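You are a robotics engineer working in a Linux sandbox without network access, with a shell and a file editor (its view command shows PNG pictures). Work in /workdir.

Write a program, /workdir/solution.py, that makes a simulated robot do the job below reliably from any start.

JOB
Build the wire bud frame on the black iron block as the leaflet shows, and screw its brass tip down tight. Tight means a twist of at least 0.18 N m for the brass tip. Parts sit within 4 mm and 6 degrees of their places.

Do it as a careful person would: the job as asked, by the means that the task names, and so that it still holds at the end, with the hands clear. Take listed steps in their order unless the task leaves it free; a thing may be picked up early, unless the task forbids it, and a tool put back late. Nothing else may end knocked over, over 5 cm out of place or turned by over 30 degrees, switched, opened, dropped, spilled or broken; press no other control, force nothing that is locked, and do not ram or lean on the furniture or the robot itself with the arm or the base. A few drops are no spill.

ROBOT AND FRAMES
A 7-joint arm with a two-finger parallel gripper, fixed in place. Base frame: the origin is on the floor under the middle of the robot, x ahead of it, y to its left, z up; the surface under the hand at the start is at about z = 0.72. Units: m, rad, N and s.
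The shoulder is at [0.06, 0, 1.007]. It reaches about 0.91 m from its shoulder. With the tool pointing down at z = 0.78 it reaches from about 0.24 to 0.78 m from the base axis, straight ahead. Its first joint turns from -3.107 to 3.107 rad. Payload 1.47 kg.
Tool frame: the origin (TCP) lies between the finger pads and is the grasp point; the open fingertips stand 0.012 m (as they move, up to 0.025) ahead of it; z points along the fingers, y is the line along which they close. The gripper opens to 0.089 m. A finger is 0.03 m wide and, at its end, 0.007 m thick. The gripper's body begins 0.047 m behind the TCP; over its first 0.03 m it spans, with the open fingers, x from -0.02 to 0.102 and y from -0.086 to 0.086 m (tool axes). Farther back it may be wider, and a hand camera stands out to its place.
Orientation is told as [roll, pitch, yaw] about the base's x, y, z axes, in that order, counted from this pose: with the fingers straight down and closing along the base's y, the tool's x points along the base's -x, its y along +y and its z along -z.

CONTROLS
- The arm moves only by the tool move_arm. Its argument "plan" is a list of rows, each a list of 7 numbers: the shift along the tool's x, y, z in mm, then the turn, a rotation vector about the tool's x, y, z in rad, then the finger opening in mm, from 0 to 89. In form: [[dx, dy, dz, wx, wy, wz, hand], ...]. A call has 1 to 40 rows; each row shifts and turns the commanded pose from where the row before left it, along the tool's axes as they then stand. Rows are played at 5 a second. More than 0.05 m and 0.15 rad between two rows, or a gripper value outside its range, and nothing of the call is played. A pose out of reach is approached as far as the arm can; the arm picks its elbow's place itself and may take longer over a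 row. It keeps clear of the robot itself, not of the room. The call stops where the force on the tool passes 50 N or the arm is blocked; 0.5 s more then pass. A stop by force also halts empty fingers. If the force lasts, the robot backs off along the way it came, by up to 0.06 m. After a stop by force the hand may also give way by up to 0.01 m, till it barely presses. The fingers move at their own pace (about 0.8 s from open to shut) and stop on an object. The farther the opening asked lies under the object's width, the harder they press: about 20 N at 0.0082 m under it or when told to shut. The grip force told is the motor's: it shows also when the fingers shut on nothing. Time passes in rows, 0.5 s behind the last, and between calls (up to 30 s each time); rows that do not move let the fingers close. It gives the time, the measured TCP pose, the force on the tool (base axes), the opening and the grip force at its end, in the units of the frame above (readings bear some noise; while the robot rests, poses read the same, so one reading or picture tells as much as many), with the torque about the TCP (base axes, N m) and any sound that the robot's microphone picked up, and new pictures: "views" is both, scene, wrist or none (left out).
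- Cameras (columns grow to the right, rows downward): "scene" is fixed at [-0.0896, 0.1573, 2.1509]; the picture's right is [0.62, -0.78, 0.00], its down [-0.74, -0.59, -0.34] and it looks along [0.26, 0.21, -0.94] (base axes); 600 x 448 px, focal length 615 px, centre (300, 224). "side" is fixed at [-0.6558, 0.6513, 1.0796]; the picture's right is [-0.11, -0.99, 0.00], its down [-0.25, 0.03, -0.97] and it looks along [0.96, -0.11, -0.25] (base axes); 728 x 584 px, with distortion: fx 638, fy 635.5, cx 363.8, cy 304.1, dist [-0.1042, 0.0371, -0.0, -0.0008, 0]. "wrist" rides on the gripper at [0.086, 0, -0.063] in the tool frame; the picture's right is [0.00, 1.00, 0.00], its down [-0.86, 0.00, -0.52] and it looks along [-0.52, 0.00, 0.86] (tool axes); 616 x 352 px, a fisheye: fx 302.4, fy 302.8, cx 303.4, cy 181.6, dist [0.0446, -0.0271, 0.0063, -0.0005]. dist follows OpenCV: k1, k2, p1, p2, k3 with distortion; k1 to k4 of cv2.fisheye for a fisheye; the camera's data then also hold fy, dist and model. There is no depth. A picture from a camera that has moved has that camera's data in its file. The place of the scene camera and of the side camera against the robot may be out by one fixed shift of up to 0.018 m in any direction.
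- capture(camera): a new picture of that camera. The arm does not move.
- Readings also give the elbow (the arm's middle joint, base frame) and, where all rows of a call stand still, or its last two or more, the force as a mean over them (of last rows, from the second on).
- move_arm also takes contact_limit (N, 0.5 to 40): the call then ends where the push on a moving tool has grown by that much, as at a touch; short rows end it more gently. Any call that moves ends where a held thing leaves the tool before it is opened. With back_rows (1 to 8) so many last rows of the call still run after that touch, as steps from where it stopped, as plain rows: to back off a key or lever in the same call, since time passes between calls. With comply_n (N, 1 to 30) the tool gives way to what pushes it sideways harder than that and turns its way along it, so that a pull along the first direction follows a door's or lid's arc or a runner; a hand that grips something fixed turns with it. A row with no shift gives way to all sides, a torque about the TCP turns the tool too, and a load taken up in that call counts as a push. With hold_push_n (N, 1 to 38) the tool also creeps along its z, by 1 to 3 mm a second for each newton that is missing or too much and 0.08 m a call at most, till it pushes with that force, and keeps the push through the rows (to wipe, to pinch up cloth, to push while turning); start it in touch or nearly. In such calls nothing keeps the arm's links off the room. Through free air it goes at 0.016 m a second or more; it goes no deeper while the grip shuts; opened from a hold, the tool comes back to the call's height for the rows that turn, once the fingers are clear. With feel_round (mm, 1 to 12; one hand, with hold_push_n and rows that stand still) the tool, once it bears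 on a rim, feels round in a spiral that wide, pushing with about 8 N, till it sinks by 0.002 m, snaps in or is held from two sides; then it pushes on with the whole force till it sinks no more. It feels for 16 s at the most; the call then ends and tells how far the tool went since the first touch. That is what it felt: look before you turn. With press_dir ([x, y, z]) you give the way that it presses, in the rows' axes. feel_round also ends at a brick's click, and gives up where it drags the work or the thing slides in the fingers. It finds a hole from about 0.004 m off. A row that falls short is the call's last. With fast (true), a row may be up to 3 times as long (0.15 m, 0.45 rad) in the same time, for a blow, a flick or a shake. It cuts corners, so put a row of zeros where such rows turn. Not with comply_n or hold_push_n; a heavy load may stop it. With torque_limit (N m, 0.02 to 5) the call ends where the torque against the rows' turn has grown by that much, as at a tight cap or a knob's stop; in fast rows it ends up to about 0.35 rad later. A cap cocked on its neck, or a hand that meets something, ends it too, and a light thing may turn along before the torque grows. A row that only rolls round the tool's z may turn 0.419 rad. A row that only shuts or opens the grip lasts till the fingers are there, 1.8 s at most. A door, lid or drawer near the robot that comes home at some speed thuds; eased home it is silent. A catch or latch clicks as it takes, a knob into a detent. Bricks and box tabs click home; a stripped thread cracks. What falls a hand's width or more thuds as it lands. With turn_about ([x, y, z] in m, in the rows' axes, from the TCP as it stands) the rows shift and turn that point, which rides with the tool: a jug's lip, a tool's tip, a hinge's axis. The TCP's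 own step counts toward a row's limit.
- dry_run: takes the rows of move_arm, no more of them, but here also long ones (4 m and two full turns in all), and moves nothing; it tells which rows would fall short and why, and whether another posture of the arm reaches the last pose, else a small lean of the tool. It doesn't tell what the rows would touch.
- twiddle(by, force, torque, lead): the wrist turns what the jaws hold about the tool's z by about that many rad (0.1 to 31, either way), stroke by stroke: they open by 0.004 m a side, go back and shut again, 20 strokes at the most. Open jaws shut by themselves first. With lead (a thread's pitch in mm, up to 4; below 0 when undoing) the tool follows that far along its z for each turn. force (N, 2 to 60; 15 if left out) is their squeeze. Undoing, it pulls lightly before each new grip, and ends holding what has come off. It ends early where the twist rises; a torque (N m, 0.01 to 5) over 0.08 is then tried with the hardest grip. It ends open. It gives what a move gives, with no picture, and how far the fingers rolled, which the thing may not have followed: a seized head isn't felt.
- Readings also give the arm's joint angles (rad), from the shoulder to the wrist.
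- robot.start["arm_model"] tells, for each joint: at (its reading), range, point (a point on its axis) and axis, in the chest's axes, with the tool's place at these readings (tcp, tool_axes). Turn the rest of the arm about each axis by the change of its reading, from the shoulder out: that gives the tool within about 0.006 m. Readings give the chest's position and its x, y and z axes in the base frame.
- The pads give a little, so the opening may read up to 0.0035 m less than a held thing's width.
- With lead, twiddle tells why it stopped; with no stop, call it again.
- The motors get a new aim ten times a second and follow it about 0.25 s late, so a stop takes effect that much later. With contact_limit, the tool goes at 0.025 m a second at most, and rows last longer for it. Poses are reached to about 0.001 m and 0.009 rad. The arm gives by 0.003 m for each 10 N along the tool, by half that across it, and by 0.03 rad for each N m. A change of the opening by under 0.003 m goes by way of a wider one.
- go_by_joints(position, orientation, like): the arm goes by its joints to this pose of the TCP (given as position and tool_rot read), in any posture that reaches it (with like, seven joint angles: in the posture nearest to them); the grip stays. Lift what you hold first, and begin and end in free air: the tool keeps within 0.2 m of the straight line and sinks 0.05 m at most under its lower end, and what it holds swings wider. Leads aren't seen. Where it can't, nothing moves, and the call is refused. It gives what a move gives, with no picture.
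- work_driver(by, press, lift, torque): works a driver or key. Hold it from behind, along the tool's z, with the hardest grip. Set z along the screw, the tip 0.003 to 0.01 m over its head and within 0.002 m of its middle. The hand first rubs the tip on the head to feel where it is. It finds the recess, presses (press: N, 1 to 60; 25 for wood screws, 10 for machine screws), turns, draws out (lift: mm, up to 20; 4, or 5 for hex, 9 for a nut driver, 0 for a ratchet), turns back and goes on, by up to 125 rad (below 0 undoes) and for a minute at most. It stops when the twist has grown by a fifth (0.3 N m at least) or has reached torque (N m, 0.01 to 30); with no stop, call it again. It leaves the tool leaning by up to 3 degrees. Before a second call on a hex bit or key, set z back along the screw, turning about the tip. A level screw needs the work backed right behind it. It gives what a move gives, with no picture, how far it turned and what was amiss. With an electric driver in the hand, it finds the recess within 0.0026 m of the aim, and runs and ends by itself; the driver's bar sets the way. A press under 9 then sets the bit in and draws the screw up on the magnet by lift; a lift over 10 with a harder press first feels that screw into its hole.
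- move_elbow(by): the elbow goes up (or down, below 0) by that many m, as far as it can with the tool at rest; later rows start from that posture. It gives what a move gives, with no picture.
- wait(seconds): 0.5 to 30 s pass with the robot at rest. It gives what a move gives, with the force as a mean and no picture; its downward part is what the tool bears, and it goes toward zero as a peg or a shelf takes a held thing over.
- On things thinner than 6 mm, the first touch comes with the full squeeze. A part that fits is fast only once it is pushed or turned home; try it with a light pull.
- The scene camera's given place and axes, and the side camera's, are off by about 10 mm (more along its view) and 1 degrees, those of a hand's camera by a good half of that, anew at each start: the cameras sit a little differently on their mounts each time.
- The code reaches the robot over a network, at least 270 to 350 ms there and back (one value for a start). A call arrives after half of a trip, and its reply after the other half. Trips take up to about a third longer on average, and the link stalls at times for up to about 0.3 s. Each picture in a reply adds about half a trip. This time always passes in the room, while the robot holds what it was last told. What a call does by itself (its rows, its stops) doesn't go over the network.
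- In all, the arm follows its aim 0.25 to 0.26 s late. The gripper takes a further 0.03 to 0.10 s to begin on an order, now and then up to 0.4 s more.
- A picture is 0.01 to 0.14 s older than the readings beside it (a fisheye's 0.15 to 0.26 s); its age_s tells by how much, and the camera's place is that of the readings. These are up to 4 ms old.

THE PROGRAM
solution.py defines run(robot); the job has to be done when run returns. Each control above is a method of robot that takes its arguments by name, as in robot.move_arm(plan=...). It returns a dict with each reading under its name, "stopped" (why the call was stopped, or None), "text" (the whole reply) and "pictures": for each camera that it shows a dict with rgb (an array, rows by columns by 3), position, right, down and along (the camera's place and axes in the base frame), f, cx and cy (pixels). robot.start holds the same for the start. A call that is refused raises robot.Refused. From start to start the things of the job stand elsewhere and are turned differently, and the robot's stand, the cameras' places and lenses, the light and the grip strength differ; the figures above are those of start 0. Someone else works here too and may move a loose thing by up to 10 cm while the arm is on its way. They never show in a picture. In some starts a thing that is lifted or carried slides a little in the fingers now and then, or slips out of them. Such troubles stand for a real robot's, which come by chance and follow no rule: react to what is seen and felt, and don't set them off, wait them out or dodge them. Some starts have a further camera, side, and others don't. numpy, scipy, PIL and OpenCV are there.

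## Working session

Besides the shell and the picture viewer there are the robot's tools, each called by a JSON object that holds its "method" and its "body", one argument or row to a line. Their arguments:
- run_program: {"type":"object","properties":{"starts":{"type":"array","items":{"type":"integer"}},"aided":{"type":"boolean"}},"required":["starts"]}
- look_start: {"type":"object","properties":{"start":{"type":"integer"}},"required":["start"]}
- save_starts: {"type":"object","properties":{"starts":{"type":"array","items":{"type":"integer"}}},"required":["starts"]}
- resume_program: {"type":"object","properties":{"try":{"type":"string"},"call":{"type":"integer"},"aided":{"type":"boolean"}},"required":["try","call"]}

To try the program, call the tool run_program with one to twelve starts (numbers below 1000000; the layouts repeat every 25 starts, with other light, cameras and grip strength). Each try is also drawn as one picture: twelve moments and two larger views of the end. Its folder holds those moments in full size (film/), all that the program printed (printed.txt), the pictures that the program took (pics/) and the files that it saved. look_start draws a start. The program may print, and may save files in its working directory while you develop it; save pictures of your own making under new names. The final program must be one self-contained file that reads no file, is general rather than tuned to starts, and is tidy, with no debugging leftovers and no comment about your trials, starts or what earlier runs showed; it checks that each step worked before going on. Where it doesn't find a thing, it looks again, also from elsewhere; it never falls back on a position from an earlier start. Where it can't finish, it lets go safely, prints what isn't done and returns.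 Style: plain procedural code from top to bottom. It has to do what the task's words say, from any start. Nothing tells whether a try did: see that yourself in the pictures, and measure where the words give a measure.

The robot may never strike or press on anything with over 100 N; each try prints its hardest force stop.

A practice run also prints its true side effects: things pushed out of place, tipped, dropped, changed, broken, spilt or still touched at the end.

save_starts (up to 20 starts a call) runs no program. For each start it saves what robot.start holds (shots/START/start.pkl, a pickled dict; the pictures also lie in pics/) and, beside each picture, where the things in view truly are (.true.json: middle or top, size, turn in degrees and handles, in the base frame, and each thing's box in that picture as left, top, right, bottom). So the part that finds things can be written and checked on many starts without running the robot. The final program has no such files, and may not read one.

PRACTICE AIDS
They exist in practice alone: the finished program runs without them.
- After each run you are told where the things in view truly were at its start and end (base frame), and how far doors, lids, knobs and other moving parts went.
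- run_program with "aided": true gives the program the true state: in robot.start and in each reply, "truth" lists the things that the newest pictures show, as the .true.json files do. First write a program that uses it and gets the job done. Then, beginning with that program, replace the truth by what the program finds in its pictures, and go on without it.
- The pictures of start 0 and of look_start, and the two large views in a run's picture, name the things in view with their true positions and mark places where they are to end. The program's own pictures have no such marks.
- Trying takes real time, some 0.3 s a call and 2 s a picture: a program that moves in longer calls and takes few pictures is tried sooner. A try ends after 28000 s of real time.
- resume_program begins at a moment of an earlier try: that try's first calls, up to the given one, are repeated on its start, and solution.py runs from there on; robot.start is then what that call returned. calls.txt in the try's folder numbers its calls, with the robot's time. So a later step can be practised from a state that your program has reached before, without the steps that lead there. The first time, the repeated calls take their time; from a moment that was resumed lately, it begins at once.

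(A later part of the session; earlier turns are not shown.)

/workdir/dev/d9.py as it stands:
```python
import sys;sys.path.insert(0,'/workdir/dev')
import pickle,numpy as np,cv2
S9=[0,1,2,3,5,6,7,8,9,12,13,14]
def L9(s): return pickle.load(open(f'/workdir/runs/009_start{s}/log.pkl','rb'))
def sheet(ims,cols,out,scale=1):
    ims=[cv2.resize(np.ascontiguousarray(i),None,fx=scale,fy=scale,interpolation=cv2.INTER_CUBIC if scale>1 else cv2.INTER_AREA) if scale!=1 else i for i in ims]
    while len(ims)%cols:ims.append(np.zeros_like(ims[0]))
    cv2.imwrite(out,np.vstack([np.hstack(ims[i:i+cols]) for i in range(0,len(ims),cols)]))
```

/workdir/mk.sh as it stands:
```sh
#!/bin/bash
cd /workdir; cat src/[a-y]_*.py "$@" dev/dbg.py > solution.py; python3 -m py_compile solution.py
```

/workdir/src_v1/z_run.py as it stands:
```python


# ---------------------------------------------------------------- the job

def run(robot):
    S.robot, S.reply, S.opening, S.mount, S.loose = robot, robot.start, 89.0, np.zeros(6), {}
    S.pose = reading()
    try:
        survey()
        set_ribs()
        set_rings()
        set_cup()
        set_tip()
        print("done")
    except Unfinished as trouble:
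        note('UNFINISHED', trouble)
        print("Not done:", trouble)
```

```bash
cd /workdir; cat src/c_cam.py src/d_block.py src/e_board.py src/f_prong.py src/g_parts.py
```

```text
# ---------------------------------------------------------------- pictures

def wrist_picture():
    """The newest picture of the hand's camera, tied to the tool's measured place, with the fingers blanked out."""
    place, axes = reading()
    picture = dict(S.reply["pictures"]["wrist"], tool=place)
    smooth = cv2.GaussianBlur(picture["rgb"].astype(np.float32), (0, 0), 0.7)
    red, green, blue, _ = shares(smooth)
    picture["tone"] = np.sqrt(smooth + 10)
    yellow = ((1 - blue / red).clip(0) * ramp(green / red, 1.75, 1.35)).astype(np.float32)
    closed = cv2.morphologyEx(yellow, cv2.MORPH_CLOSE, cv2.getStructuringElement(cv2.MORPH_ELLIPSE, (11, 11)))
    picture["yellow"] = np.maximum(yellow, closed * ramp(smooth[..., 0], 150, 200))
    for box in box_points(hand_boxes(np.array([gap()])))[0, :4]:
        for finger in (box[box[:, 1] > 0], box[box[:, 1] < 0]):
            if len(finger):
                outline = cv2.convexHull(project(picture, placed(place, axes, finger)).round().astype(np.int32))
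                cv2.fillConvexPoly(picture["tone"], outline, (np.nan,) * 3)
    return picture


def camera(picture, mount=None):
    """Place and axes of the hand's camera, with the error of its mount taken out."""
    mount = S.mount if mount is None else mount
    axes = Rotation.from_matrix(np.stack([picture["right"], picture["down"], picture["along"]], 1)).as_matrix()
    return picture["tool"] + axes @ (CAMERA_AT @ CAMERA_AXES + mount[:3]), axes @ turn(mount[3:])


def project(picture, points, mount=None):
    """Pixels (column, row) at which the fisheye shows these points."""
    place, axes = camera(picture, mount)
    local = (points - place) @ axes
    radius = np.hypot(local[..., 0], local[..., 1]) + 1e-12
    angle = np.arctan2(radius, local[..., 2])
    bent = angle * (1 + np.polyval([*picture["dist"][::-1], 0], np.minimum(angle, 1.5) ** 2)) / radius
    return np.stack([picture["f"] * local[..., 0] * bent + picture["cx"],
                     picture["fy"] * local[..., 1] * bent + picture["cy"]], -1)


def look_up(picture, pixels, layer):
    """The picture's values at a two-dimensional array of pixels; NaN outside the picture."""
    return cv2.remap(np.asarray(picture[layer], np.float32), pixels.astype(np.float32), None, cv2.INTER_LINEAR,
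                     borderMode=cv2.BORDER_CONSTANT, borderValue=(np.nan,) * 3)


def sample(picture, points, layer="rgb"):
    return look_up(picture, project(picture, points), layer)


def patch(centre, yaw, along, across):
    """A level grid of points, indexed by the offsets along yaw and to the left of it."""
    return centre + along[:, None, None] * heading(yaw) + across[None, :, None] * heading(yaw + np.pi / 2)


def span(half, step):
    count = int(round(half / step))
    return np.arange(-count, count + 1) * step


def shares(colours):
    """Red, green and blue as parts of their sum, and the brightness."""
    total = colours.sum(-1) + 3.0
    return (colours[..., 0] + 1) / total, (colours[..., 1] + 1) / total, (colours[..., 2] + 1) / total, total / 3


def ramp(value, low, high):
    return np.nan_to_num(np.clip((value - low) / (high - low), 0, 1))


def correlate(image, kernel):
    return cv2.filter2D(image.astype(np.float32), -1, kernel.astype(np.float32), borderType=cv2.BORDER_CONSTANT)


# ---------------------------------------------------------------- seeing the block

def spot_block(picture, centre, half):
    """Best match of the grey disc with eight dark slots near centre: score, middle of its top, yaw."""
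    step = 1.5 * MM
    points = patch(centre, 0.0, span(half, step), span(half, step))
    red, green, blue, light = shares(sample(picture, points))
    light = np.nan_to_num(light)
    closed = cv2.morphologyEx(light, cv2.MORPH_CLOSE, np.ones((7, 7), np.uint8))
    dark = np.minimum((closed - light) / (closed + 10), 0.5)
    grey = ramp(np.maximum(red, green) - blue, 0.10, 0.05) * ramp(closed, 200, 150) * ramp(closed, 8, 16)
    x, y = np.meshgrid(span(0.066, step), span(0.066, step), indexing="ij")
    radius, angle = np.hypot(x, y), np.arctan2(y, x)
    disc = (radius < 0.064).astype(float)
    greyness = correlate(grey, disc / disc.sum())
    best = (0.0, centre, 0.0)
    for yaw in np.arange(-22.5, 22.5, 3.0) * np.pi / 180:
        aside = radius * np.abs(np.sin(wrap(angle - yaw, np.pi / 4)))
        slots = np.exp(-(aside / 0.0018) ** 2) * (np.abs(radius - SLOT_MIDDLE) < 0.0165)
        plain = disc * (aside > 0.004)
        score = correlate(dark, slots / slots.sum() - plain / plain.sum()) * greyness ** 2
        peak = np.unravel_index(score.argmax(), score.shape)
        if score[peak] > best[0]:
            best = (float(score[peak]), points[peak], yaw)
    return best


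def slot_pixels(picture, block, yaw):
    """The middles of the slots that lie in plain view: pairs of slot number and pixel."""
    along, across = span(0.023, 0.25 * MM), span(0.008, 0.25 * MM)
    middle = np.abs(along) < 0.010
    found = []
    for slot in range(8):
        way = yaw + slot * np.pi / 4
        centre = block + SLOT_MIDDLE * heading(way)
        light = sample(picture, patch(centre, way, along, across)).mean(-1)
        if np.isnan(light).any():
            continue
        dark = 1 - light / np.median(light)
        profile = dark[middle].mean(0)
        if profile.max() < 0.35 or dark.min() < -0.45:
            continue
        weight = np.clip(profile - 0.3 * profile.max(), 0, None)
        aside = weight @ across / weight.sum()
        lengthwise = dark[:, np.abs(across - aside) < MM].mean(1)
        weight = np.clip(lengthwise / max(np.median(lengthwise[middle]), 0.01), 0.25, 0.75) - 0.25
        if abs(weight.sum() * 0.5 * MM - 0.033) < 0.003:
            outward = weight @ along / weight.sum()
            found.append((slot, project(picture, centre + outward * heading(way) + aside * heading(way + np.pi / 2))))
    return found


def slot_misses(sights, block, yaw, mount):
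    misses = [project(picture, block + SLOT_MIDDLE * heading(yaw + slot * np.pi / 4), mount) - pixel
              for picture, slot, pixel in sights]
    return np.ravel(misses)


def fit_mount(pictures):
    """Finds the camera's mount and the block together; gives the number of slots used and their scatter."""
    guesses = [spot_block(picture, S.block, 0.11)[1:] for picture in pictures]
    for _ in range(3):
        sights = []
        for picture, (block, yaw) in zip(pictures, guesses):
            sights += [(picture, *seen) for seen in slot_pixels(picture, block, S.yaw + wrap(yaw - S.yaw, np.pi / 4))]
        if len(sights) < 12:
            return len(sights), np.inf

        def misses(x):
            return np.r_[slot_misses(sights, x[6:9], x[9], x[:6]), x[:6] * 10]

        fit = least_squares(misses, np.r_[S.mount, S.block, S.yaw], x_scale=MM, loss="soft_l1", f_scale=0.3)
        S.mount, S.block, S.yaw = fit.x[:6], fit.x[6:9], fit.x[9]
        guesses = [(S.block, S.yaw)] * len(pictures)
    return len(sights), float(np.std(fit.fun))


# ---------------------------------------------------------------- seeing the boards and the leaflet

def table_height():
    return S.block[2] - BLOCK_HEIGHT


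def cloth_and_wood(colours):
    """How much each colour looks like the green cloth, and like the brown of a board."""
    red, green, blue, light = shares(colours)
    return ramp(green - red, 0.04, 0.12), ramp(red - green, 0.01, 0.04) * ramp(light, 150, 110)


def spot_board(picture, side):
    """Best match of a brown board on the cloth, left (1) or right (-1) of the block: score, middle, yaw."""
    step = 4 * MM
    centre = at_height(S.block, table_height() + BOARD_HEIGHT)
    x, y = np.meshgrid(span(0.115, step), span(0.205, step), indexing="ij")
    outside = np.maximum(np.abs(x) - BOARD_HALF[0], np.abs(y) - BOARD_HALF[1])
    inner, border = (outside < -0.002) * np.where(outside > -0.02, 3.0, 1.0), 1.0 * (outside > 0.002)
    best = (0.0, centre, 0.0)
    for yaw in bearing(S.block) + span(0.8, 0.04):
        points = patch(centre + side * 0.33 * heading(yaw + np.pi / 2), yaw, span(0.26, step), span(0.36, step))
        cloth, wood = cloth_and_wood(sample(picture, points))
        score = correlate(wood - cloth, inner / inner.sum()).clip(0) * correlate(cloth, border / border.sum())
        peak = np.unravel_index(score.argmax(), score.shape)
        if score[peak] > best[0]:
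            best = (float(score[peak]), points[peak], yaw)
    return best


def board_edges(picture, centre, yaw, reach):
    """Points on the board's upper edges, where they stand against the cloth, each with its side's number."""
    steps = span(reach, 0.5 * MM)
    eye = camera(picture)[0]
    found = []
    for side in range(4):
        outward = heading(yaw + side * np.pi / 2)
        middle = centre + BOARD_HALF[side % 2] * outward
        if (eye - middle) @ outward > 0:
            continue
        points = patch(middle, yaw + side * np.pi / 2, steps, span(BOARD_HALF[1 - side % 2] - 0.01, 0.005))
        for row, colours in zip(points.swapaxes(0, 1), sample(picture, points).swapaxes(0, 1)):
            inner, outer = colours[:4].mean(0), colours[-4:].mean(0)
            if np.isnan(colours).any() or cloth_and_wood(inner)[1] < 0.5 or cloth_and_wood(outer)[0] < 0.9:
                continue
            tint = colours[:, 1] - colours[:, 0]
            share = (tint - tint[:4].mean()) / (tint[-4:].mean() - tint[:4].mean())
            within = (1 - ramp(share, 0.2, 0.8)).mean()
            found.append((side, row[0] + (row[-1] - row[0]) * within))
    return found


def fit_board(pictures, centre, yaw):
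    """Fits the board's outline: its middle, its yaw and the number of edge points that agree."""
    agreeing = 0
    for reach in (0.014, 0.006, 0.005):
        edges = [edge for picture in pictures for edge in board_edges(picture, centre, yaw, reach)]
        if len(edges) < 20:
            return centre, yaw, 0
        sides, points = np.array([edge[0] for edge in edges]), np.array([edge[1] for edge in edges])

        def misses(x):
            outward = heading(x[2] + sides * np.pi / 2)
            edge = ((points - np.r_[x[:2], 0]) * outward).sum(1) - BOARD_HALF[sides % 2] - x[3]
            return np.r_[edge, 0.1 * (x[:2] - centre[:2]), 0.3 * x[3]]

        fit = least_squares(misses, [*centre[:2], yaw, 0], x_scale=MM, loss="soft_l1", f_scale=0.3 * MM)
        centre, yaw = at_height(fit.x, centre[2]), fit.x[2]
        agreeing = int((np.abs(fit.fun) < MM).sum())
    return centre, yaw, agreeing



def spot_leaflet(pictures):
    """The middle of the leaflet's lower edge and its yaw: where paper begins behind the block's cloth."""
    step = 4 * MM
    x, y = np.meshgrid(span(0.024, step), span(LEAFLET_HALF + 0.04, step), indexing="ij")
    inner = (x > 0) & (np.abs(y) < LEAFLET_HALF)
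    kernel = inner / inner.sum() - ~inner / (~inner).sum()
    fits = []
    for yaw in table_yaw() + span(0.3, 0.025):
        points = patch(on_table(0.17, 0.05), yaw, span(0.1, step), span(0.4, step))
        colours = np.array([sample(picture, points) for picture in pictures])
        red, green, _, light = shares(colours)
        paper = ramp(green - red, 0.06, 0.02) * ramp(red - green, 0.06, 0.03) * ramp(light, 50, 80)
        score = correlate(paper.sum(0) / np.maximum(np.isfinite(light).sum(0), 1) - 0.5, kernel)
        fits.append((score.max(), (points[np.unravel_index(score.argmax(), score.shape)], yaw)))
    return best_of(fits)

# ---------------------------------------------------------------- seeing a rib

def prong_end(picture, expected, outward, aside, length, width):
    """Where a rib's lowest prong, seen end-on from above, ends: the point at the expected height, and its contrast.

    The end is sought within length of the expected point along outward, and within width along aside.
    """
    step = 0.25 * MM
    along, across = span(length + 0.007, step), span(width + 0.003, step)
    points = expected + along[:, None, None] * outward + across[None, :, None] * aside
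    colours = ndimage.gaussian_filter(np.nan_to_num(sample(picture, points)), (0, 1.5, 0))
    colours = np.sqrt(colours + 10)
    left, middle, right = colours[:, :-24], colours[:, 12:-12], colours[:, 24:]
    wire = np.minimum(np.linalg.norm(middle - left, axis=2), np.linalg.norm(middle - right, axis=2))
    seen = ramp(wire, 0.4, 1.6)
    total = np.cumsum(seen, 0)
    score = ((total[28:-28] - total[:-56]) - (total[56:] - total[28:-28])) / 28
    score += 0.02 * ndimage.uniform_filter1d(wire, 28, 0)[14:-42]
    row, column = np.unravel_index(score.argmax(), score.shape)
    profile = wire[row + 16:row + 41, column]
    inside = np.median(profile[2:9])
    end = along[row + 22] + step * (ramp(profile[6:], 0.3 * inside, 0.7 * inside).sum() - 0.5)
    weight = np.clip(wire[row + 14:row + 26].mean(0) - 0.5 * inside, 0, None)[max(column - 8, 0):column + 9] + 1e-9
    offset = weight @ across[12:-12][max(column - 8, 0):column + 9] / weight.sum()
    return expected + end * outward + offset * aside, float(score[row, column])



# ---------------------------------------------------------------- seeing loose parts

def spokes(axes, count):
    """Unit vectors all round each of several axes."""
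    first = unit(np.cross(axes, [0.59, 0.47, 0.66]))
    angles = np.arange(count)[:, None] * 2 * np.pi / count
    return first[:, None] * np.cos(angles) + np.cross(axes, first)[:, None] * np.sin(angles)


def circle_edges(picture, centres, axes, radius, count):
    """Points round several circles, and the directions that lead across each circle in the picture."""
    outward = spokes(axes, count)
    points = centres[:, None] + radius * outward
    return points, unit(np.cross(np.cross(axes[:, None], outward), points - camera(picture)[0]))


def silhouette(picture, centres, axes, profile):
    """Points on the outline of a round solid in several poses, with outward directions and weights."""
    outward = spokes(unit(centres - camera(picture)[0]), 20)
    along = (outward * axes[:, None]).sum(-1, keepdims=True)
    across = outward - along * axes[:, None]
    extent = along * profile[:, 0] + np.linalg.norm(across, axis=-1, keepdims=True) * profile[:, 1]
    farthest = profile[extent.argmax(-1)]
    corners = centres[:, None] + farthest[..., :1] * axes[:, None] + farthest[..., 1:] * unit(across)
    sides = np.roll(corners, -1, 1) - corners
    normals = unit(outward + np.roll(outward, -1, 1))
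    lengths = np.abs((sides * unit(np.roll(outward, -1, 1) - outward)).sum(-1))
    points = np.concatenate([corners + sides * share for share in (0.17, 0.5, 0.83)], 1)
    return points, np.tile(normals, (1, 3, 1)), np.tile(lengths / lengths.sum(1, keepdims=True), 3) / 3


def pixel_size(picture, centres):
    return np.linalg.norm(centres.mean(0) - camera(picture)[0]) / picture["f"]


def step_across(picture, points, across):
    """How clearly the colour changes across an outline, from 0 to 1 at each of its points."""
    change = sample(picture, points + across, "tone") - sample(picture, points - across, "tone")
    return np.nan_to_num(np.tanh(np.linalg.norm(change, axis=-1) / 2.0), nan=0.2)


def greyness(tone):
    return ramp(tone[..., 2] / (tone.max(-1) + 0.01), 0.72, 0.85)


def wire_strength(left, wire, right):
    """How clearly a grey wire stands out from the colours on both sides of it, from 0 to 1; NaN where hidden."""
    contrast = np.minimum(np.linalg.norm(wire - left, axis=-1), np.linalg.norm(wire - right, axis=-1))
    return np.tanh(contrast / 2.5) * greyness(wire)


def wire_match(picture, part, centres, axes):
    """How well a ring in each of these poses follows wires in the picture."""
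    points = placed(centres, axes, part.points)
    across = unit(np.cross(placed(0 * centres, axes, part.directions), points - camera(picture)[0]))
    pixels = project(picture, points)
    width = project(picture, points + part.wire * across) - pixels
    clear = 0.7 * width + 1.2 * unit(width)
    left, one, other, right = (look_up(picture, pixels + offset, "tone")
                               for offset in (-clear, -0.2 * width, 0.2 * width, clear))
    return np.nan_to_num(wire_strength(left, (one + other) / 2, right), nan=0.3).mean(1)


def cup_match(picture, centres, axes):
    """How well the cup in each of these poses explains the picture: its hole, its even top, its outline."""
    pixel = pixel_size(picture, centres)
    tops = centres + CUP.half * axes
    hole, rim = (circle_edges(picture, tops, axes, radius, 24) for radius in (0.0047, CUP.profile[-1, 1]))
    outline, outward, weights = silhouette(picture, centres, axes, CUP.profile)
    inner, outer = (np.nan_to_num(sample(picture, tops[:, None] + radius * spokes(axes, 16), "tone"))
                    for radius in (0.010, 0.016))
    uneven = np.minimum(outer.std(1), 0.5 + 1.5 * np.abs(outer - inner).mean(1))
    even = ramp(uneven.max(-1), 1.6, 0.6) * greyness(outer.mean(1))
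    edges = (0.35 * step_across(picture, hole[0], hole[1] * 1.3 * pixel).mean(1)
             + 0.4 * step_across(picture, rim[0], rim[1] * 1.5 * pixel).mean(1)
             + 0.25 * (step_across(picture, outline, outward * 1.5 * pixel) * weights).sum(1))
    return edges * (0.5 + 0.5 * even)


def tip_match(picture, centres, axes):
    """How well the tip's outline in each of these poses parts brass from what is not brass."""
    pixel = pixel_size(picture, centres)
    outline, outward, weights = silhouette(picture, centres, axes, TIP.profile)
    inside, outside = (np.nan_to_num(sample(picture, outline + outward * way * (1.5 * pixel + 0.001), "yellow"))
                       for way in (-1, 1))
    edge = step_across(picture, outline, outward * 1.3 * pixel)
    return (ramp(inside, 0.4, 0.6) * np.tanh((inside - outside) / 0.2) * (0.3 + 0.7 * edge) * weights).sum(1)


def match(pictures, part, centres, axes):
    if part is RIB:
        return rib_match(pictures, centres, axes)
    if part is CUP or part is TIP:
        solid_match = cup_match if part is CUP else tip_match
        return np.mean([solid_match(picture, centres, axes[..., 2]) for picture in pictures], 0)
    return np.mean([wire_match(picture, part, centres, axes) for picture in pictures], 0)


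def best_pose(rating, pose, shifts, tilts, frame, rounds):
    """Searches round a pose, so far along and about the axes of the frame, for the best rating and its pose."""
    random = np.random.default_rng(0)

    def poses(trials):
        steps = np.clip(trials, -3, 3) * np.r_[shifts, tilts]
        centres, axes = swung(pose, frame[0], steps[:, 3:] @ frame[1].T)
        return centres + steps[:, :3] @ frame[1].T, axes

    mean, scatter, best = np.zeros(6), np.eye(6), np.zeros((1, 6))
    for count in [600] + [160] * rounds:
        trials = np.vstack([best, random.multivariate_normal(mean, scatter, count)])
        leaders = trials[np.argsort(0.002 * (trials ** 2).sum(1) - rating(*poses(trials)))[:20]]
        weights = np.linspace(2, 0.1, 20) / 21
        scatter = 0.25 * scatter + 0.75 * np.cov(leaders.T, aweights=weights)
        mean, best = weights @ leaders, leaders[:1]
    centres, axes = poses(best)
    return float(rating(centres, axes)[0]), (centres[0], axes[0])


def fit_part(pictures, part, pose, shifts, tilts, frame=None, rounds=14):
    """The match and the pose of the part that explain the pictures best; the frame is the part's own by default."""
    return best_pose(lambda *poses: match(pictures, part, *poses), pose, shifts, tilts, frame or pose, rounds)


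def fit_resting(pictures, part, pose, shifts, tilts, rounds=14):
    """Like fit_part, for a part that is likely to touch the ground and cannot be in it."""
    def rating(centres, axes):
        points = placed(centres, axes, part.points[::2])
        over = (points[..., 2] - ground(points, -MM)).min(1) - getattr(part, "wire", 0.0) / 2
        return match(pictures, part, centres, axes) - 20 * (np.abs(over) - MM).clip(0, 0.005)

    return best_pose(rating, pose, shifts, tilts, pose, rounds)


def best_of(fits):
    return max(fits, key=lambda fit: fit[0], default=(0.0, None))


def likely_places(picture, part, centre, half):
    """The few places on the table near centre that look most like a round part."""
    step = 1.5 * MM
    points = patch(at_height(centre, table_height() + 0.024), 0.0, span(half, step), span(half, step))
    radius = np.hypot(*np.meshgrid(span(part.radius + 0.012, step), span(part.radius + 0.012, step)))

    def mean_within(image, inner, outer):
        zone = (radius >= inner) & (radius < outer)
        return correlate(np.nan_to_num(image), zone / zone.sum())

    tone = np.nan_to_num(sample(picture, points, "tone"))
    if part is TIP:
        brass = ramp(sample(picture, points, "yellow"), 0.47, 0.67)
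        score = mean_within(brass, 0, 0.011) - mean_within(brass, 0.020, 0.025)
    elif part is CUP:
        green = tone[..., 1]
        face = mean_within(green, 0.008, 0.016)
        uneven = np.sqrt(np.abs(mean_within(green ** 2, 0.008, 0.016) - face ** 2))
        hole = np.abs(face - mean_within(green, 0, 0.003))
        score = np.tanh(hole / 3) * ramp(uneven, 1.5, 0.2) * mean_within(greyness(tone), 0.008, 0.016) ** 2
    else:
        ridge = cv2.morphologyEx(tone[..., 2], cv2.MORPH_TOPHAT, np.ones((7, 7), np.uint8))
        score = mean_within(np.tanh(ridge / 2) * greyness(tone), part.radius - 0.003, part.radius + 0.003)
    score *= ground(points) < table_height() + HOLDER_HEIGHT + MM
    peaks = np.argwhere((score == ndimage.maximum_filter(score, 13)) & (score > 0.15))
    return [points[tuple(peak)] for peak in sorted(peaks, key=lambda peak: -score[tuple(peak)])[:3]]


def spot_round_part(pictures, part, centre, half):
    """The match and the pose of a ring, the cup or the tip, if it lies on the table near centre."""
    places = []
    for place in (place for picture in pictures for place in likely_places(picture, part, centre, half)):
        if all(np.linalg.norm(place - other) > 0.008 for other in places):
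            places.append(place)
    drop = 0.010 if part is CUP else 0.004
    _, pose = best_of(fit_part(pictures, part, (place - drop * UP, np.eye(3)), [0.004, 0.004, 0.005], [0.12, 0.12, 0],
                               rounds=6) for place in places)
    if pose is None:
        return 0.0, None
    tilt = 0.25 if part is TIP else 0.003 / part.radius
    guesses = [pose, (pose[0], np.eye(3))]
    if part is TIP:
        lying = at_height(pose[0], ground(pose[0]) + TIP.radius)
        guesses += [(lying, axes_about(unit(aside - 0.15 * UP))) for aside in circle(1.0, 0.0, 8)[1:]]
    return best_of(fit_resting(pictures, part, guess, [0.003] * 3, [tilt, tilt, 0]) for guess in guesses)
```

```bash
cd /workdir; cat dev/dbg.py dev/lib.py dev/x11.py rn.sh nt.sh; ls; ls dev
```

```text
import pickle as _pk
class Rec:
    def __init__(s, robot):
        s.r = robot; s.start = robot.start; s.Refused = robot.Refused; s.log = []; s.notes = []
    def __getattr__(s, n):
        f = getattr(s.r, n)
        def g(**kw):
            r = f(**kw); d = dict(r); d['call'] = (n, kw); d['tag'] = getattr(S, 'tag', None)
            import sys
            fr = sys._getframe(1); st = []
            while fr and fr.f_code.co_name != 'run' and len(st) < 8:
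                st.append(fr.f_code.co_name); fr = fr.f_back
            d['stack'] = st
            d['state'] = {k: _cp.deepcopy(v) for k, v in vars(S).items() if k not in ('robot', 'reply')}
            s.log.append(d); return r
        return g
import copy as _cp
def note(*a):
    S.robot.notes.append(f"[{len(S.robot.log)}|{S.reply['time_s']:.0f}] " + ' '.join(np.array2string(x, precision=2, suppress_small=True) if isinstance(x, np.ndarray) else f'{x:.3f}' if isinstance(x, float) else str(x) for x in a))
_run = run
def run(robot):
    R = Rec(robot)
    try:
        _run(R)
    except Exception:
        import traceback; t = traceback.format_exc(); R.notes.append(t); print(t[-400:])
    _pk.dump(R.log, open('log.pkl', 'wb')); open('notes.txt', 'w').write('\n'.join(R.notes) + '\n')
import sys,time,glob,pickle;sys.path.insert(0,'/workdir/dev')
from d9 import *
for f in sorted(glob.glob('/workdir/src/*.py')):exec(compile(open(f).read(),f,'exec'))
np.set_printoptions(precision=2,suppress=True,linewidth=200)
def load(n,s): return pickle.load(open(f'/workdir/runs/{n:03d}_start{s}/log.pkl','rb'))
def rd(r): S.reply=r; return reading()
def tru(r,name,near=None):
    T=[t for t in (r.get('truth') or []) if t['name']==name]
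    if near is not None:T.sort(key=lambda t:np.linalg.norm(np.array(t['centre'][:2])-near[:2]))
    return T[0] if T else None
def bgr(p): return np.ascontiguousarray(p['rgb'][...,::-1])
def note(*a): pass
def pic(r): S.reply=r; return wrist_picture()
shape_parts()

def find_small_parts():
    for part in (CUP, TIP):
        if part.name not in S.poses:
            find_part(part)
_carry_rib=carry_rib
X=SimpleNamespace(n=0)
def carry_rib(foot, stand):
    X.n+=1
    if X.n not in X.drops: return _carry_rib(foot,stand)
    beside = stand.foot + stand.depth * UP + 0.025 * heading(stand.yaw)
    high = S.block[2] + RIB_HEIGHT + 0.011
    S.tag = 'lift'
    poses = line(S.pose, (S.pose[0] + 0.024 * UP, S.pose[1]), 0.008)
    poses += carry(foot, [at_height(where(foot), high)], S.pose[1], poses[-1])
    poses += arc(poses[-1], holding(foot, at_height(beside, high), upright(stand.yaw)))
    poses += carry(foot, [beside + 0.040 * UP], upright(stand.yaw), poses[-1], 0.64)
    poses = [step for pair in zip([S.pose, *poses], poses) for step in line(*pair, 0.0495, 0.149)]
    k=int(X.rng.integers(5,min(22,len(poses)-3)))
    trail=[S.pose]+poses[:k+2]
    plan = [[*(a[1].T @ (b[0] - a[0]) / MM), *turn_of(a[1].T @ b[1]), 0.0 if i<k else 10.0] for i,(a, b) in enumerate(zip(trail, trail[1:]))]
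    S.reply=S.robot.move_arm(plan=np.array(plan,float).tolist(),views='none'); S.pose=reading(); S.opening=10.0
    play([],3,views='wrist')
    note('DROP',X.n,k,len(poses))
    raise Lost
def run(robot):
    X.rng=np.random.default_rng(int(robot.start['pictures']['wrist']['rgb'].sum()))
    first=int(X.rng.integers(1,7)); X.drops={first,first+int(X.rng.integers(2,5))}
    try:
        begin(robot); set_ribs(); print('done')
    except Unfinished as t:
        note('UNFINISHED',t); print(t)
#!/bin/bash
# recovery notes, compact
./nt.sh $1 ${2:-135} | awk '/DROP|LOST/{c++} c>=1' | grep -v -e '\] look' -e '\] prong' -e '\] probe' -e 'crown' -e 'brass' -e '\] rough' -e 'hover rib' -e 'plan rib 3.0 cost 1[0-9][0-9]' -e '\] LOST chest' | awk '
/\] wide/{w++; lastw=$0; next} /\] depth/{d=$3; if(w){ds=ds" "sprintf("%.0f",d)}; next}
{ if(w){print "   wide x" w " " lastw " depths" substr(ds,1,60); w=0; ds=""}; print}' | sed 's/\.\([0-9]\)[0-9]*\([] ]\)/.\1\2/g' | uniq -f1
#!/bin/bash
cat /workdir/runs/$1/notes.txt | sed 's/array//g; s/  */ /g; s/stopped in row [0-9]*: the force on the tool changed.*got/TOUCH/; s/ None / /' | cut -c1-${2:-220}
__pycache__
dev
he4.npy
mk.sh
nt.sh
pics
rn.sh
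runs
shots
solution.py
src
src_v1
start0
tab.py
v
_res.py
ba0.py
base0.py
cal9.pkl
cal9.py
camu.py
d9.py
dbg.py
e1.py
e2.py
e3.py
e4.py
e5.py
e6.py
e7.py
e8.py
known.py
lib.py
mkres.py
mkset.py
mont.py
q1.py
q2.py
r1.py
r2.py
r3.py
r4.py
r5.py
r6.py
r7.py
r8.py
ribgt.pkl
ribset.pkl
s1.py
s2.py
s3.py
s4.py
s5.py
s6.py
solids.pkl
t1.py
u1.py
u2.py
u3.py
u4.py
u5.py
u6.py
u7.py
v1.py
v2.py
v3.py
v4.py
x1.py
x10.py
x11.py
x12.py
x2.py
x3.py
x4.py
x5.py
x6.py
x7.py
x8.py
x9.py
xb.py
```

```bash
cd /workdir; ./mk.sh src/z_run.py; wc -l solution.py
```

```text
2216 solution.py
```

{"method": "run_program", "body": {
  "starts": [117,118,119,120,121,122,123,124,126,127],
  "aided": true
}}

```text
start 117: the program ran to its end; ended at 908 s after 305 calls; force stops 0; side effects: none; picture: runs/029_start117/film.png
truly, at the start (base frame, m): iron block middle [0.592, 0.025, 0.848], turned -93.0 degrees; wire rib middle [0.576, 0.161, 0.846], turned 5.0 degrees; wire rib middle [0.573, 0.202, 0.846], turned 5.0 degrees; wire rib middle [0.569, 0.244, 0.846], turned 5.0 degrees; wire rib middle [0.566, 0.286, 0.846], turned 5.0 degrees; wire rib middle [0.578, -0.126, 0.846], turned -1.0 degrees; wire rib middle [0.578, -0.168, 0.846], turned -1.0 degrees; wire rib middle [0.577, -0.21, 0.846], turned -1.0 degrees; wire rib middle [0.577, -0.252, 0.846], turned -1.0 degrees; woven wire band middle [0.565, 0.404, 0.74], turned -85.0 degrees; large twisted hoop middle [0.583, -0.369, 0.744], turned -91.0 degrees; small twisted hoop middle [0.565, 0.404, 0.744], turned -85.0 degrees; crown cup middle [0.51, -0.494, 0.736], turned -102.0 degrees; brass tip middle [0.673, -0.191, 0.747], turned -12.0 degrees; parts board middle [0.584, -0.289, 0.733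], turned -91.0 degrees
truly, at the end (base frame, m): iron block middle [0.592, 0.025, 0.848], turned -93.0 degrees; wire rib middle [0.633, 0.062, 0.843], turned 42.0 degrees; wire rib middle [0.595, 0.08, 0.843], turned 87.0 degrees; wire rib middle [0.557, 0.068, 0.843], turned 132.0 degrees; wire rib middle [0.537, 0.026, 0.843], turned 177.0 degrees; wire rib middle [0.647, 0.019, 0.843], turned -3.0 degrees; wire rib middle [0.629, -0.016, 0.843], turned -48.0 degrees; wire rib middle [0.592, -0.03, 0.843], turned -93.0 degrees; wire rib middle [0.551, -0.011, 0.843], turned -138.0 degrees; woven wire band middle [0.59, 0.025, 0.813], turned -112.0 degrees; large twisted hoop middle [0.589, 0.026, 0.871], turned -61.0 degrees; small twisted hoop middle [0.592, 0.027, 0.916], turned -127.0 degrees; crown cup middle [0.593, 0.026, 0.955], turned -74.0 degrees; brass tip middle [0.592, 0.025, 0.984], turned 79.0 degrees; leaflet middle [0.861, 0.065, 0.853], turned -82.0 degrees
truly, parts that move: straight wire end tip turns from 0 (shut) to 178 (open) degrees: -0 at the start, -0 to -0 on the way, -0 at the end
The frame is built and its tip is tight.

start 118: the program ran to its end; ended at 881 s after 259 calls; force stops 0; side effects: none; picture: runs/029_start118/film.png
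truly, at the start (base frame, m): iron block middle [0.34, 0.49, 0.848], turned -51.0 degrees; wire rib middle [0.207, 0.592, 0.846], turned 43.0 degrees; wire rib middle [0.178, 0.623, 0.846], turned 43.0 degrees; wire rib middle [0.149, 0.653, 0.846], turned 43.0 degrees; wire rib middle [0.121, 0.684, 0.846], turned 43.0 degrees; wire rib middle [0.416, 0.391, 0.846], turned 45.0 degrees; wire rib middle [0.446, 0.362, 0.846], turned 45.0 degrees; wire rib middle [0.476, 0.332, 0.846], turned 45.0 degrees; wire rib middle [0.505, 0.302, 0.846], turned 45.0 degrees; woven wire band middle [0.046, 0.775, 0.74], turned -47.0 degrees; large twisted hoop middle [0.593, 0.225, 0.744], turned -45.0 degrees; small twisted hoop middle [0.046, 0.775, 0.744], turned -47.0 degrees; crown cup middle [0.724, 0.135, 0.731], turned -128.0 degrees; brass tip middle [0.443, 0.187, 0.738], turned -176.0 degrees; parts board middle [0.537, 0.282, 0.733], turned -45.0 degrees
truly, at the end (base frame, m): iron block middle [0.34, 0.49, 0.848], turned -51.0 degrees; wire rib middle [0.348, 0.544, 0.843], turned 84.0 degrees; wire rib middle [0.304, 0.531, 0.843], turned 129.0 degrees; wire rib middle [0.285, 0.495, 0.843], turned 174.0 degrees; wire rib middle [0.297, 0.456, 0.843], turned -141.0 degrees; wire rib middle [0.383, 0.525, 0.843], turned 39.0 degrees; wire rib middle [0.395, 0.485, 0.843], turned -6.0 degrees; wire rib middle [0.373, 0.445, 0.843], turned -51.0 degrees; wire rib middle [0.335, 0.435, 0.843], turned -96.0 degrees; woven wire band middle [0.339, 0.491, 0.813], turned -85.0 degrees; large twisted hoop middle [0.339, 0.489, 0.871], turned -53.0 degrees; small twisted hoop middle [0.339, 0.489, 0.916], turned -52.0 degrees; crown cup middle [0.341, 0.49, 0.955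], turned -126.0 degrees; brass tip middle [0.34, 0.49, 0.984], turned -50.0 degrees; leaflet middle [0.452, 0.734, 0.853], turned -45.0 degrees
The frame is built and its tip is tight.

start 119: the program ran to its end; ended at 842 s after 257 calls; force stops 0; side effects: none; picture: runs/029_start119/film.png
truly, at the start (base frame, m): iron block middle [0.666, 0.063, 0.848], turned -97.0 degrees; wire rib middle [0.604, 0.225, 0.846], turned 0.0 degrees; wire rib middle [0.604, 0.267, 0.846], turned 0.0 degrees; wire rib middle [0.604, 0.309, 0.846], turned 0.0 degrees; wire rib middle [0.605, 0.351, 0.846], turned 0.0 degrees; wire rib middle [0.621, -0.068, 0.846], turned 0.0 degrees; wire rib middle [0.621, -0.11, 0.846], turned 0.0 degrees; wire rib middle [0.621, -0.152, 0.846], turned 0.0 degrees; wire rib middle [0.621, -0.194, 0.846], turned 0.0 degrees; woven wire band middle [0.613, 0.468, 0.74], turned -90.0 degrees; large twisted hoop middle [0.629, -0.31, 0.744], turned -90.0 degrees; small twisted hoop middle [0.613, 0.468, 0.744], turned -90.0 degrees; crown cup middle [0.74, -0.077, 0.737], turned -63.0 degrees; brass tip middle [0.5, -0.242, 0.738], turned 65.0 degrees
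truly, at the end (base frame, m): iron block middle [0.666, 0.063, 0.848], turned -97.0 degrees; wire rib middle [0.709, 0.097, 0.843], turned 38.0 degrees; wire rib middle [0.672, 0.118, 0.843], turned 83.0 degrees; wire rib middle [0.633, 0.107, 0.843], turned 128.0 degrees; wire rib middle [0.612, 0.073, 0.843], turned 173.0 degrees; wire rib middle [0.72, 0.056, 0.843], turned -8.0 degrees; wire rib middle [0.7, 0.02, 0.843], turned -52.0 degrees; wire rib middle [0.656, 0.01, 0.843], turned -97.0 degrees; wire rib middle [0.622, 0.031, 0.843], turned -142.0 degrees; woven wire band middle [0.664, 0.063, 0.813], turned -87.0 degrees; large twisted hoop middle [0.663, 0.062, 0.871], turned -65.0 degrees; small twisted hoop middle [0.664, 0.065, 0.916], turned -145.0 degrees; crown cup middle [0.665, 0.063, 0.955], turned -41.0 degrees; brass tip middle [0.666, 0.063, 0.984], turned -25.0 degrees; leaflet middle [0.909, 0.15, 0.853], turned -95.0 degrees
truly, parts that move: straight wire end tip turns from 0 (shut) to 178 (open) degrees: -0 at the start, -0 to -0 on the way, -0 at the end
The frame is built and its tip is tight.

start 120: the program ran to its end; ended at 858 s after 263 calls; force stops 0; side effects: none; picture: runs/029_start120/film.png
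truly, at the start (base frame, m): iron block middle [0.451, 0.387, 0.848], turned -40.0 degrees; wire rib middle [0.315, 0.492, 0.846], turned 48.0 degrees; wire rib middle [0.284, 0.52, 0.846], turned 48.0 degrees; wire rib middle [0.253, 0.548, 0.846], turned 48.0 degrees; wire rib middle [0.221, 0.576, 0.846], turned 48.0 degrees; wire rib middle [0.522, 0.285, 0.846], turned 45.0 degrees; wire rib middle [0.552, 0.255, 0.846], turned 45.0 degrees; wire rib middle [0.582, 0.226, 0.846], turned 45.0 degrees; wire rib middle [0.611, 0.196, 0.846], turned 45.0 degrees; woven wire band middle [0.139, 0.66, 0.74], turned -42.0 degrees; large twisted hoop middle [0.699, 0.119, 0.744], turned -45.0 degrees; small twisted hoop middle [0.139, 0.66, 0.744], turned -42.0 degrees; crown cup middle [0.845, 0.016, 0.731], turned 84.0 degrees; brass tip middle [0.742, -0.055, 0.738], turned -67.0 degrees; parts board middle [0.643, 0.176, 0.733], turned -45.0 degrees
truly, at the end (base frame, m): iron block middle [0.451, 0.387, 0.848], turned -40.0 degrees; wire rib middle [0.486, 0.429, 0.843], turned 50.0 degrees; wire rib middle [0.446, 0.442, 0.843], turned 95.0 degrees; wire rib middle [0.409, 0.422, 0.843], turned 140.0 degrees; wire rib middle [0.396, 0.385, 0.843], turned -175.0 degrees; wire rib middle [0.506, 0.392, 0.843], turned 5.0 degrees; wire rib middle [0.492, 0.351, 0.843], turned -40.0 degrees; wire rib middle [0.456, 0.332, 0.843], turned -85.0 degrees; wire rib middle [0.417, 0.344, 0.843], turned -129.0 degrees; woven wire band middle [0.451, 0.386, 0.813], turned -61.0 degrees; large twisted hoop middle [0.451, 0.387, 0.871], turned -10.0 degrees; small twisted hoop middle [0.45, 0.385, 0.916], turned -31.0 degrees; crown cup middle [0.451, 0.388, 0.955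], turned 85.0 degrees; brass tip middle [0.451, 0.387, 0.984], turned -179.0 degrees; leaflet middle [0.588, 0.608, 0.853], turned -37.0 degrees
truly, parts that move: straight wire end tip turns from 0 (shut) to 178 (open) degrees: -0 at the start, -0 to -0 on the way, -0 at the end
The frame is built and its tip is tight.

start 121: the program ran to its end; ended at 47 s after 12 calls; force stops 0; side effects: none; picture: runs/029_start121/film.png
truly, at the start (base frame, m): iron block middle [0.562, -0.07, 0.848], turned -90.0 degrees; wire rib middle [0.521, 0.056, 0.846], turned 0.0 degrees; wire rib middle [0.521, 0.098, 0.846], turned 0.0 degrees; wire rib middle [0.521, 0.14, 0.846], turned 0.0 degrees; wire rib middle [0.521, 0.182, 0.846], turned 0.0 degrees; wire rib middle [0.518, -0.226, 0.846], turned 1.0 degrees; wire rib middle [0.519, -0.268, 0.846], turned 1.0 degrees; wire rib middle [0.519, -0.31, 0.846], turned 1.0 degrees; wire rib middle [0.52, -0.352, 0.846], turned 1.0 degrees; woven wire band middle [0.529, 0.3, 0.74], turned -90.0 degrees; large twisted hoop middle [0.529, -0.468, 0.744], turned -89.0 degrees; small twisted hoop middle [0.529, 0.3, 0.744], turned -90.0 degrees; crown cup middle [0.425, -0.188, 0.736], turned -133.0 degrees; brass tip middle [0.395, -0.465, 0.738], turned -174.0 degrees
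truly, at the end (base frame, m): iron block middle [0.562, -0.07, 0.848], turned -90.0 degrees; wire rib middle [0.521, 0.056, 0.846], turned 0.0 degrees; wire rib middle [0.521, 0.098, 0.846], turned 0.0 degrees; wire rib middle [0.521, 0.14, 0.846], turned 0.0 degrees; wire rib middle [0.521, 0.182, 0.846], turned 0.0 degrees; wire rib middle [0.518, -0.226, 0.846], turned 1.0 degrees; wire rib middle [0.519, -0.268, 0.846], turned 1.0 degrees; wire rib middle [0.519, -0.31, 0.846], turned 1.0 degrees; wire rib middle [0.52, -0.352, 0.846], turned 1.0 degrees; woven wire band middle [0.529, 0.3, 0.74], turned -90.0 degrees; large twisted hoop middle [0.529, -0.468, 0.744], turned -89.0 degrees; small twisted hoop middle [0.529, 0.3, 0.744], turned -90.0 degrees; crown cup middle [0.425, -0.188, 0.736], turned -133.0 degrees; brass tip middle [0.395, -0.465, 0.738], turned -174.0 degrees; parts board middle [0.528, -0.388, 0.733], turned -89.0 degrees; wire S-hook middle [0.7, -0.44, 0.722], turned 75.0 degrees
Stopped: a parts board could not be measured. Not done: ribs, woven band, large hoop, small hoop, crown cup, brass tip.

start 122: the program ran to its end; ended at 856 s after 262 calls; force stops 0; side effects: none; picture: runs/029_start122/film.png
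truly, at the start (base frame, m): iron block middle [0.572, 0.162, 0.848], turned -92.0 degrees; wire rib middle [0.522, 0.308, 0.846], turned -1.0 degrees; wire rib middle [0.523, 0.35, 0.846], turned -1.0 degrees; wire rib middle [0.524, 0.392, 0.846], turned -1.0 degrees; wire rib middle [0.525, 0.434, 0.846], turned -1.0 degrees; wire rib middle [0.508, 0.034, 0.846], turned 0.0 degrees; wire rib middle [0.508, -0.008, 0.846], turned 0.0 degrees; wire rib middle [0.509, -0.05, 0.846], turned 0.0 degrees; wire rib middle [0.509, -0.092, 0.846], turned 0.0 degrees; woven wire band middle [0.535, 0.551, 0.74], turned -91.0 degrees; large twisted hoop middle [0.517, -0.208, 0.744], turned -90.0 degrees; small twisted hoop middle [0.535, 0.551, 0.744], turned -91.0 degrees; crown cup middle [0.493, -0.383, 0.731], turned -77.0 degrees; brass tip middle [0.611, -0.015, 0.747], turned -164.0 degrees; parts board middle [0.517, -0.128, 0.733], turned -90.0 degrees; long piece of binding wire middle [0.659, 0.295, 0.721]
truly, at the end (base frame, m): iron block middle [0.572, 0.162, 0.848], turned -92.0 degrees; wire rib middle [0.611, 0.201, 0.843], turned 44.0 degrees; wire rib middle [0.571, 0.217, 0.843], turned 88.0 degrees; wire rib middle [0.534, 0.203, 0.843], turned 133.0 degrees; wire rib middle [0.517, 0.166, 0.843], turned 178.0 degrees; wire rib middle [0.626, 0.161, 0.843], turned -2.0 degrees; wire rib middle [0.61, 0.123, 0.843], turned -47.0 degrees; wire rib middle [0.57, 0.108, 0.843], turned -92.0 degrees; wire rib middle [0.533, 0.123, 0.843], turned -137.0 degrees; woven wire band middle [0.569, 0.164, 0.813], turned -90.0 degrees; large twisted hoop middle [0.569, 0.162, 0.871], turned -59.0 degrees; small twisted hoop middle [0.571, 0.164, 0.916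], turned -150.0 degrees; crown cup middle [0.572, 0.162, 0.955], turned -41.0 degrees; brass tip middle [0.572, 0.162, 0.984], turned -79.0 degrees; leaflet middle [0.8, 0.198, 0.853], turned -92.0 degrees
The frame is built and its tip is tight.

start 123: the program ran to its end; ended at 915 s after 249 calls; force stops 0; side effects: none; picture: runs/029_start123/film.png
truly, at the start (base frame, m): iron block middle [0.34, 0.451, 0.848], turned -48.0 degrees; wire rib middle [0.204, 0.522, 0.846], turned 44.0 degrees; wire rib middle [0.175, 0.552, 0.846], turned 44.0 degrees; wire rib middle [0.145, 0.582, 0.846], turned 44.0 degrees; wire rib middle [0.116, 0.612, 0.846], turned 44.0 degrees; wire rib middle [0.416, 0.321, 0.846], turned 45.0 degrees; wire rib middle [0.446, 0.291, 0.846], turned 45.0 degrees; wire rib middle [0.476, 0.261, 0.846], turned 45.0 degrees; wire rib middle [0.505, 0.231, 0.846], turned 45.0 degrees; woven wire band middle [0.04, 0.702, 0.74], turned -46.0 degrees; large twisted hoop middle [0.593, 0.155, 0.744], turned -45.0 degrees; small twisted hoop middle [0.04, 0.702, 0.744], turned -46.0 degrees; crown cup middle [0.59, 0.322, 0.737], turned 135.0 degrees; brass tip middle [0.549, 0.028, 0.738], turned 124.0 degrees; parts board middle [0.537, 0.211, 0.733], turned -45.0 degrees; long piece of binding wire middle [0.328, 0.604, 0.721]
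truly, at the end (base frame, m): iron block middle [0.34, 0.451, 0.848], turned -49.0 degrees; wire rib middle [0.343, 0.506, 0.843], turned 86.0 degrees; wire rib middle [0.303, 0.492, 0.843], turned 131.0 degrees; wire rib middle [0.285, 0.457, 0.843], turned 176.0 degrees; wire rib middle [0.298, 0.415, 0.843], turned -139.0 degrees; wire rib middle [0.381, 0.487, 0.843], turned 41.0 degrees; wire rib middle [0.395, 0.45, 0.843], turned -4.0 degrees; wire rib middle [0.376, 0.409, 0.843], turned -49.0 degrees; wire rib middle [0.336, 0.396, 0.843], turned -94.0 degrees; woven wire band middle [0.338, 0.449, 0.813], turned -82.0 degrees; large twisted hoop middle [0.339, 0.448, 0.871], turned -16.0 degrees; small twisted hoop middle [0.339, 0.45, 0.916], turned -47.0 degrees; crown cup middle [0.34, 0.452, 0.955], turned 139.0 degrees; brass tip middle [0.34, 0.451, 0.984], turned 58.0 degrees; leaflet middle [0.469, 0.655, 0.853], turned -53.0 degrees
truly, parts that move: straight wire end tip turns from 0 (shut) to 178 (open) degrees: -0 at the start, -0 to -0 on the way, -0 at the end
The frame is built and its tip is tight.

start 124: the program ran to its end; ended at 800 s after 238 calls; force stops 0; side effects: none; picture: runs/029_start124/film.png
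truly, at the start (base frame, m): iron block middle [0.669, -0.085, 0.848], turned -90.0 degrees; wire rib middle [0.619, 0.066, 0.846], turned 4.0 degrees; wire rib middle [0.616, 0.108, 0.846], turned 4.0 degrees; wire rib middle [0.613, 0.15, 0.846], turned 4.0 degrees; wire rib middle [0.611, 0.192, 0.846], turned 4.0 degrees; wire rib middle [0.627, -0.241, 0.846], turned -4.0 degrees; wire rib middle [0.624, -0.283, 0.846], turned -4.0 degrees; wire rib middle [0.621, -0.325, 0.846], turned -4.0 degrees; wire rib middle [0.618, -0.367, 0.846], turned -4.0 degrees; woven wire band middle [0.611, 0.31, 0.74], turned -86.0 degrees; large twisted hoop middle [0.618, -0.483, 0.744], turned -94.0 degrees; small twisted hoop middle [0.611, 0.31, 0.744], turned -86.0 degrees; crown cup middle [0.723, -0.222, 0.738], turned 90.0 degrees; brass tip middle [0.544, -0.351, 0.747], turned 179.0 degrees; parts board middle [0.623, -0.404, 0.733], turned -94.0 degrees
truly, at the end (base frame, m): iron block middle [0.669, -0.085, 0.848], turned -90.0 degrees; wire rib middle [0.724, -0.085, 0.843], turned 0.0 degrees; wire rib middle [0.708, -0.046, 0.843], turned 45.0 degrees; wire rib middle [0.669, -0.03, 0.843], turned 90.0 degrees; wire rib middle [0.632, -0.045, 0.843], turned 135.0 degrees; wire rib middle [0.708, -0.124, 0.843], turned -45.0 degrees; wire rib middle [0.67, -0.14, 0.843], turned -90.0 degrees; wire rib middle [0.63, -0.124, 0.843], turned -135.0 degrees; wire rib middle [0.614, -0.088, 0.843], turned 180.0 degrees; woven wire band middle [0.669, -0.085, 0.813], turned -99.0 degrees; large twisted hoop middle [0.667, -0.084, 0.871], turned -96.0 degrees; small twisted hoop middle [0.669, -0.086, 0.916], turned -88.0 degrees; crown cup middle [0.669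, -0.086, 0.955], turned 49.0 degrees; brass tip middle [0.669, -0.085, 0.984], turned 69.0 degrees; leaflet middle [0.925, -0.026, 0.853], turned -84.0 degrees
truly, parts that move: straight wire end tip turns from 0 (shut) to 178 (open) degrees: -0 at the start, -0 to -0 on the way, -0 at the end
The frame is built and its tip is tight.

start 126: the program ran to its end; ended at 893 s after 261 calls; force stops 0; side effects: none; picture: runs/029_start126/film.png
truly, at the start (base frame, m): iron block middle [0.463, 0.337, 0.848], turned -54.0 degrees; wire rib middle [0.348, 0.447, 0.846], turned 44.0 degrees; wire rib middle [0.319, 0.477, 0.846], turned 44.0 degrees; wire rib middle [0.29, 0.507, 0.846], turned 44.0 degrees; wire rib middle [0.261, 0.537, 0.846], turned 44.0 degrees; wire rib middle [0.57, 0.233, 0.846], turned 43.0 degrees; wire rib middle [0.599, 0.202, 0.846], turned 43.0 degrees; wire rib middle [0.627, 0.171, 0.846], turned 43.0 degrees; wire rib middle [0.656, 0.14, 0.846], turned 43.0 degrees; woven wire band middle [0.184, 0.627, 0.74], turned -46.0 degrees; large twisted hoop middle [0.741, 0.061, 0.744], turned -47.0 degrees; small twisted hoop middle [0.184, 0.627, 0.744], turned -46.0 degrees; crown cup middle [0.734, 0.068, 0.74], turned -47.0 degrees; brass tip middle [0.751, 0.338, 0.738], turned -162.0 degrees; parts board middle [0.687, 0.119, 0.733], turned -47.0 degrees
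truly, at the end (base frame, m): iron block middle [0.463, 0.337, 0.848], turned -54.0 degrees; wire rib middle [0.469, 0.392, 0.843], turned 81.0 degrees; wire rib middle [0.431, 0.381, 0.843], turned 126.0 degrees; wire rib middle [0.408, 0.343, 0.843], turned 171.0 degrees; wire rib middle [0.418, 0.305, 0.843], turned -144.0 degrees; wire rib middle [0.507, 0.37, 0.843], turned 36.0 degrees; wire rib middle [0.518, 0.329, 0.843], turned -9.0 degrees; wire rib middle [0.497, 0.294, 0.843], turned -54.0 degrees; wire rib middle [0.454, 0.283, 0.843], turned -99.0 degrees; woven wire band middle [0.465, 0.337, 0.813], turned -26.0 degrees; large twisted hoop middle [0.464, 0.335, 0.871], turned -15.0 degrees; small twisted hoop middle [0.462, 0.337, 0.916], turned -48.0 degrees; crown cup middle [0.463, 0.338, 0.955], turned -13.0 degrees; brass tip middle [0.463, 0.337, 0.984], turned 14.0 degrees; leaflet middle [0.613, 0.593, 0.853], turned -50.0 degrees
truly, parts that move: straight wire end tip turns from 0 (shut) to 178 (open) degrees: -0 at the start, -0 to -0 on the way, -0 at the end
The frame is built and its tip is tight.

start 127: the program ran to its end; ended at 1024 s after 274 calls; force stops 0; side effects: none; picture: runs/029_start127/film.png
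truly, at the start (base frame, m): iron block middle [0.661, -0.025, 0.848], turned -83.0 degrees; wire rib middle [0.625, 0.106, 0.846], turned 0.0 degrees; wire rib middle [0.625, 0.148, 0.846], turned 0.0 degrees; wire rib middle [0.625, 0.19, 0.846], turned 0.0 degrees; wire rib middle [0.625, 0.232, 0.846], turned 0.0 degrees; wire rib middle [0.615, -0.155, 0.846], turned 2.0 degrees; wire rib middle [0.617, -0.197, 0.846], turned 2.0 degrees; wire rib middle [0.618, -0.239, 0.846], turned 2.0 degrees; wire rib middle [0.62, -0.281, 0.846], turned 2.0 degrees; woven wire band middle [0.633, 0.349, 0.74], turned -90.0 degrees; large twisted hoop middle [0.632, -0.397, 0.744], turned -88.0 degrees; small twisted hoop middle [0.633, 0.349, 0.744], turned -90.0 degrees; crown cup middle [0.524, -0.596, 0.731], turned 3.0 degrees; brass tip middle [0.581, -0.525, 0.742], turned 103.0 degrees
truly, at the end (base frame, m): iron block middle [0.661, -0.025, 0.848], turned -83.0 degrees; wire rib middle [0.716, -0.019, 0.843], turned 7.0 degrees; wire rib middle [0.696, 0.018, 0.843], turned 52.0 degrees; wire rib middle [0.655, 0.03, 0.843], turned 96.0 degrees; wire rib middle [0.62, 0.012, 0.843], turned 142.0 degrees; wire rib middle [0.704, -0.059, 0.843], turned -38.0 degrees; wire rib middle [0.668, -0.079, 0.843], turned -83.0 degrees; wire rib middle [0.628, -0.069, 0.843], turned -128.0 degrees; wire rib middle [0.607, -0.033, 0.843], turned -173.0 degrees; woven wire band middle [0.661, -0.026, 0.813], turned -96.0 degrees; large twisted hoop middle [0.664, -0.026, 0.871], turned -96.0 degrees; small twisted hoop middle [0.661, -0.024, 0.916], turned -124.0 degrees; crown cup middle [0.661, -0.024, 0.955], turned 9.0 degrees; brass tip middle [0.661, -0.025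, 0.984], turned -32.0 degrees; leaflet middle [0.9, 0.0, 0.853], turned -86.0 degrees
truly, parts that move: straight wire end turns from 0 (shut) to 178 (open) degrees: -0 at the start, -0 to -0 on the way, -0 at the end; straight wire end tip turns from 0 (shut) to 178 (open) degrees: -0 at the start, -0 to -0 on the way, -0 at the end
The frame is built and its tip is tight.
```

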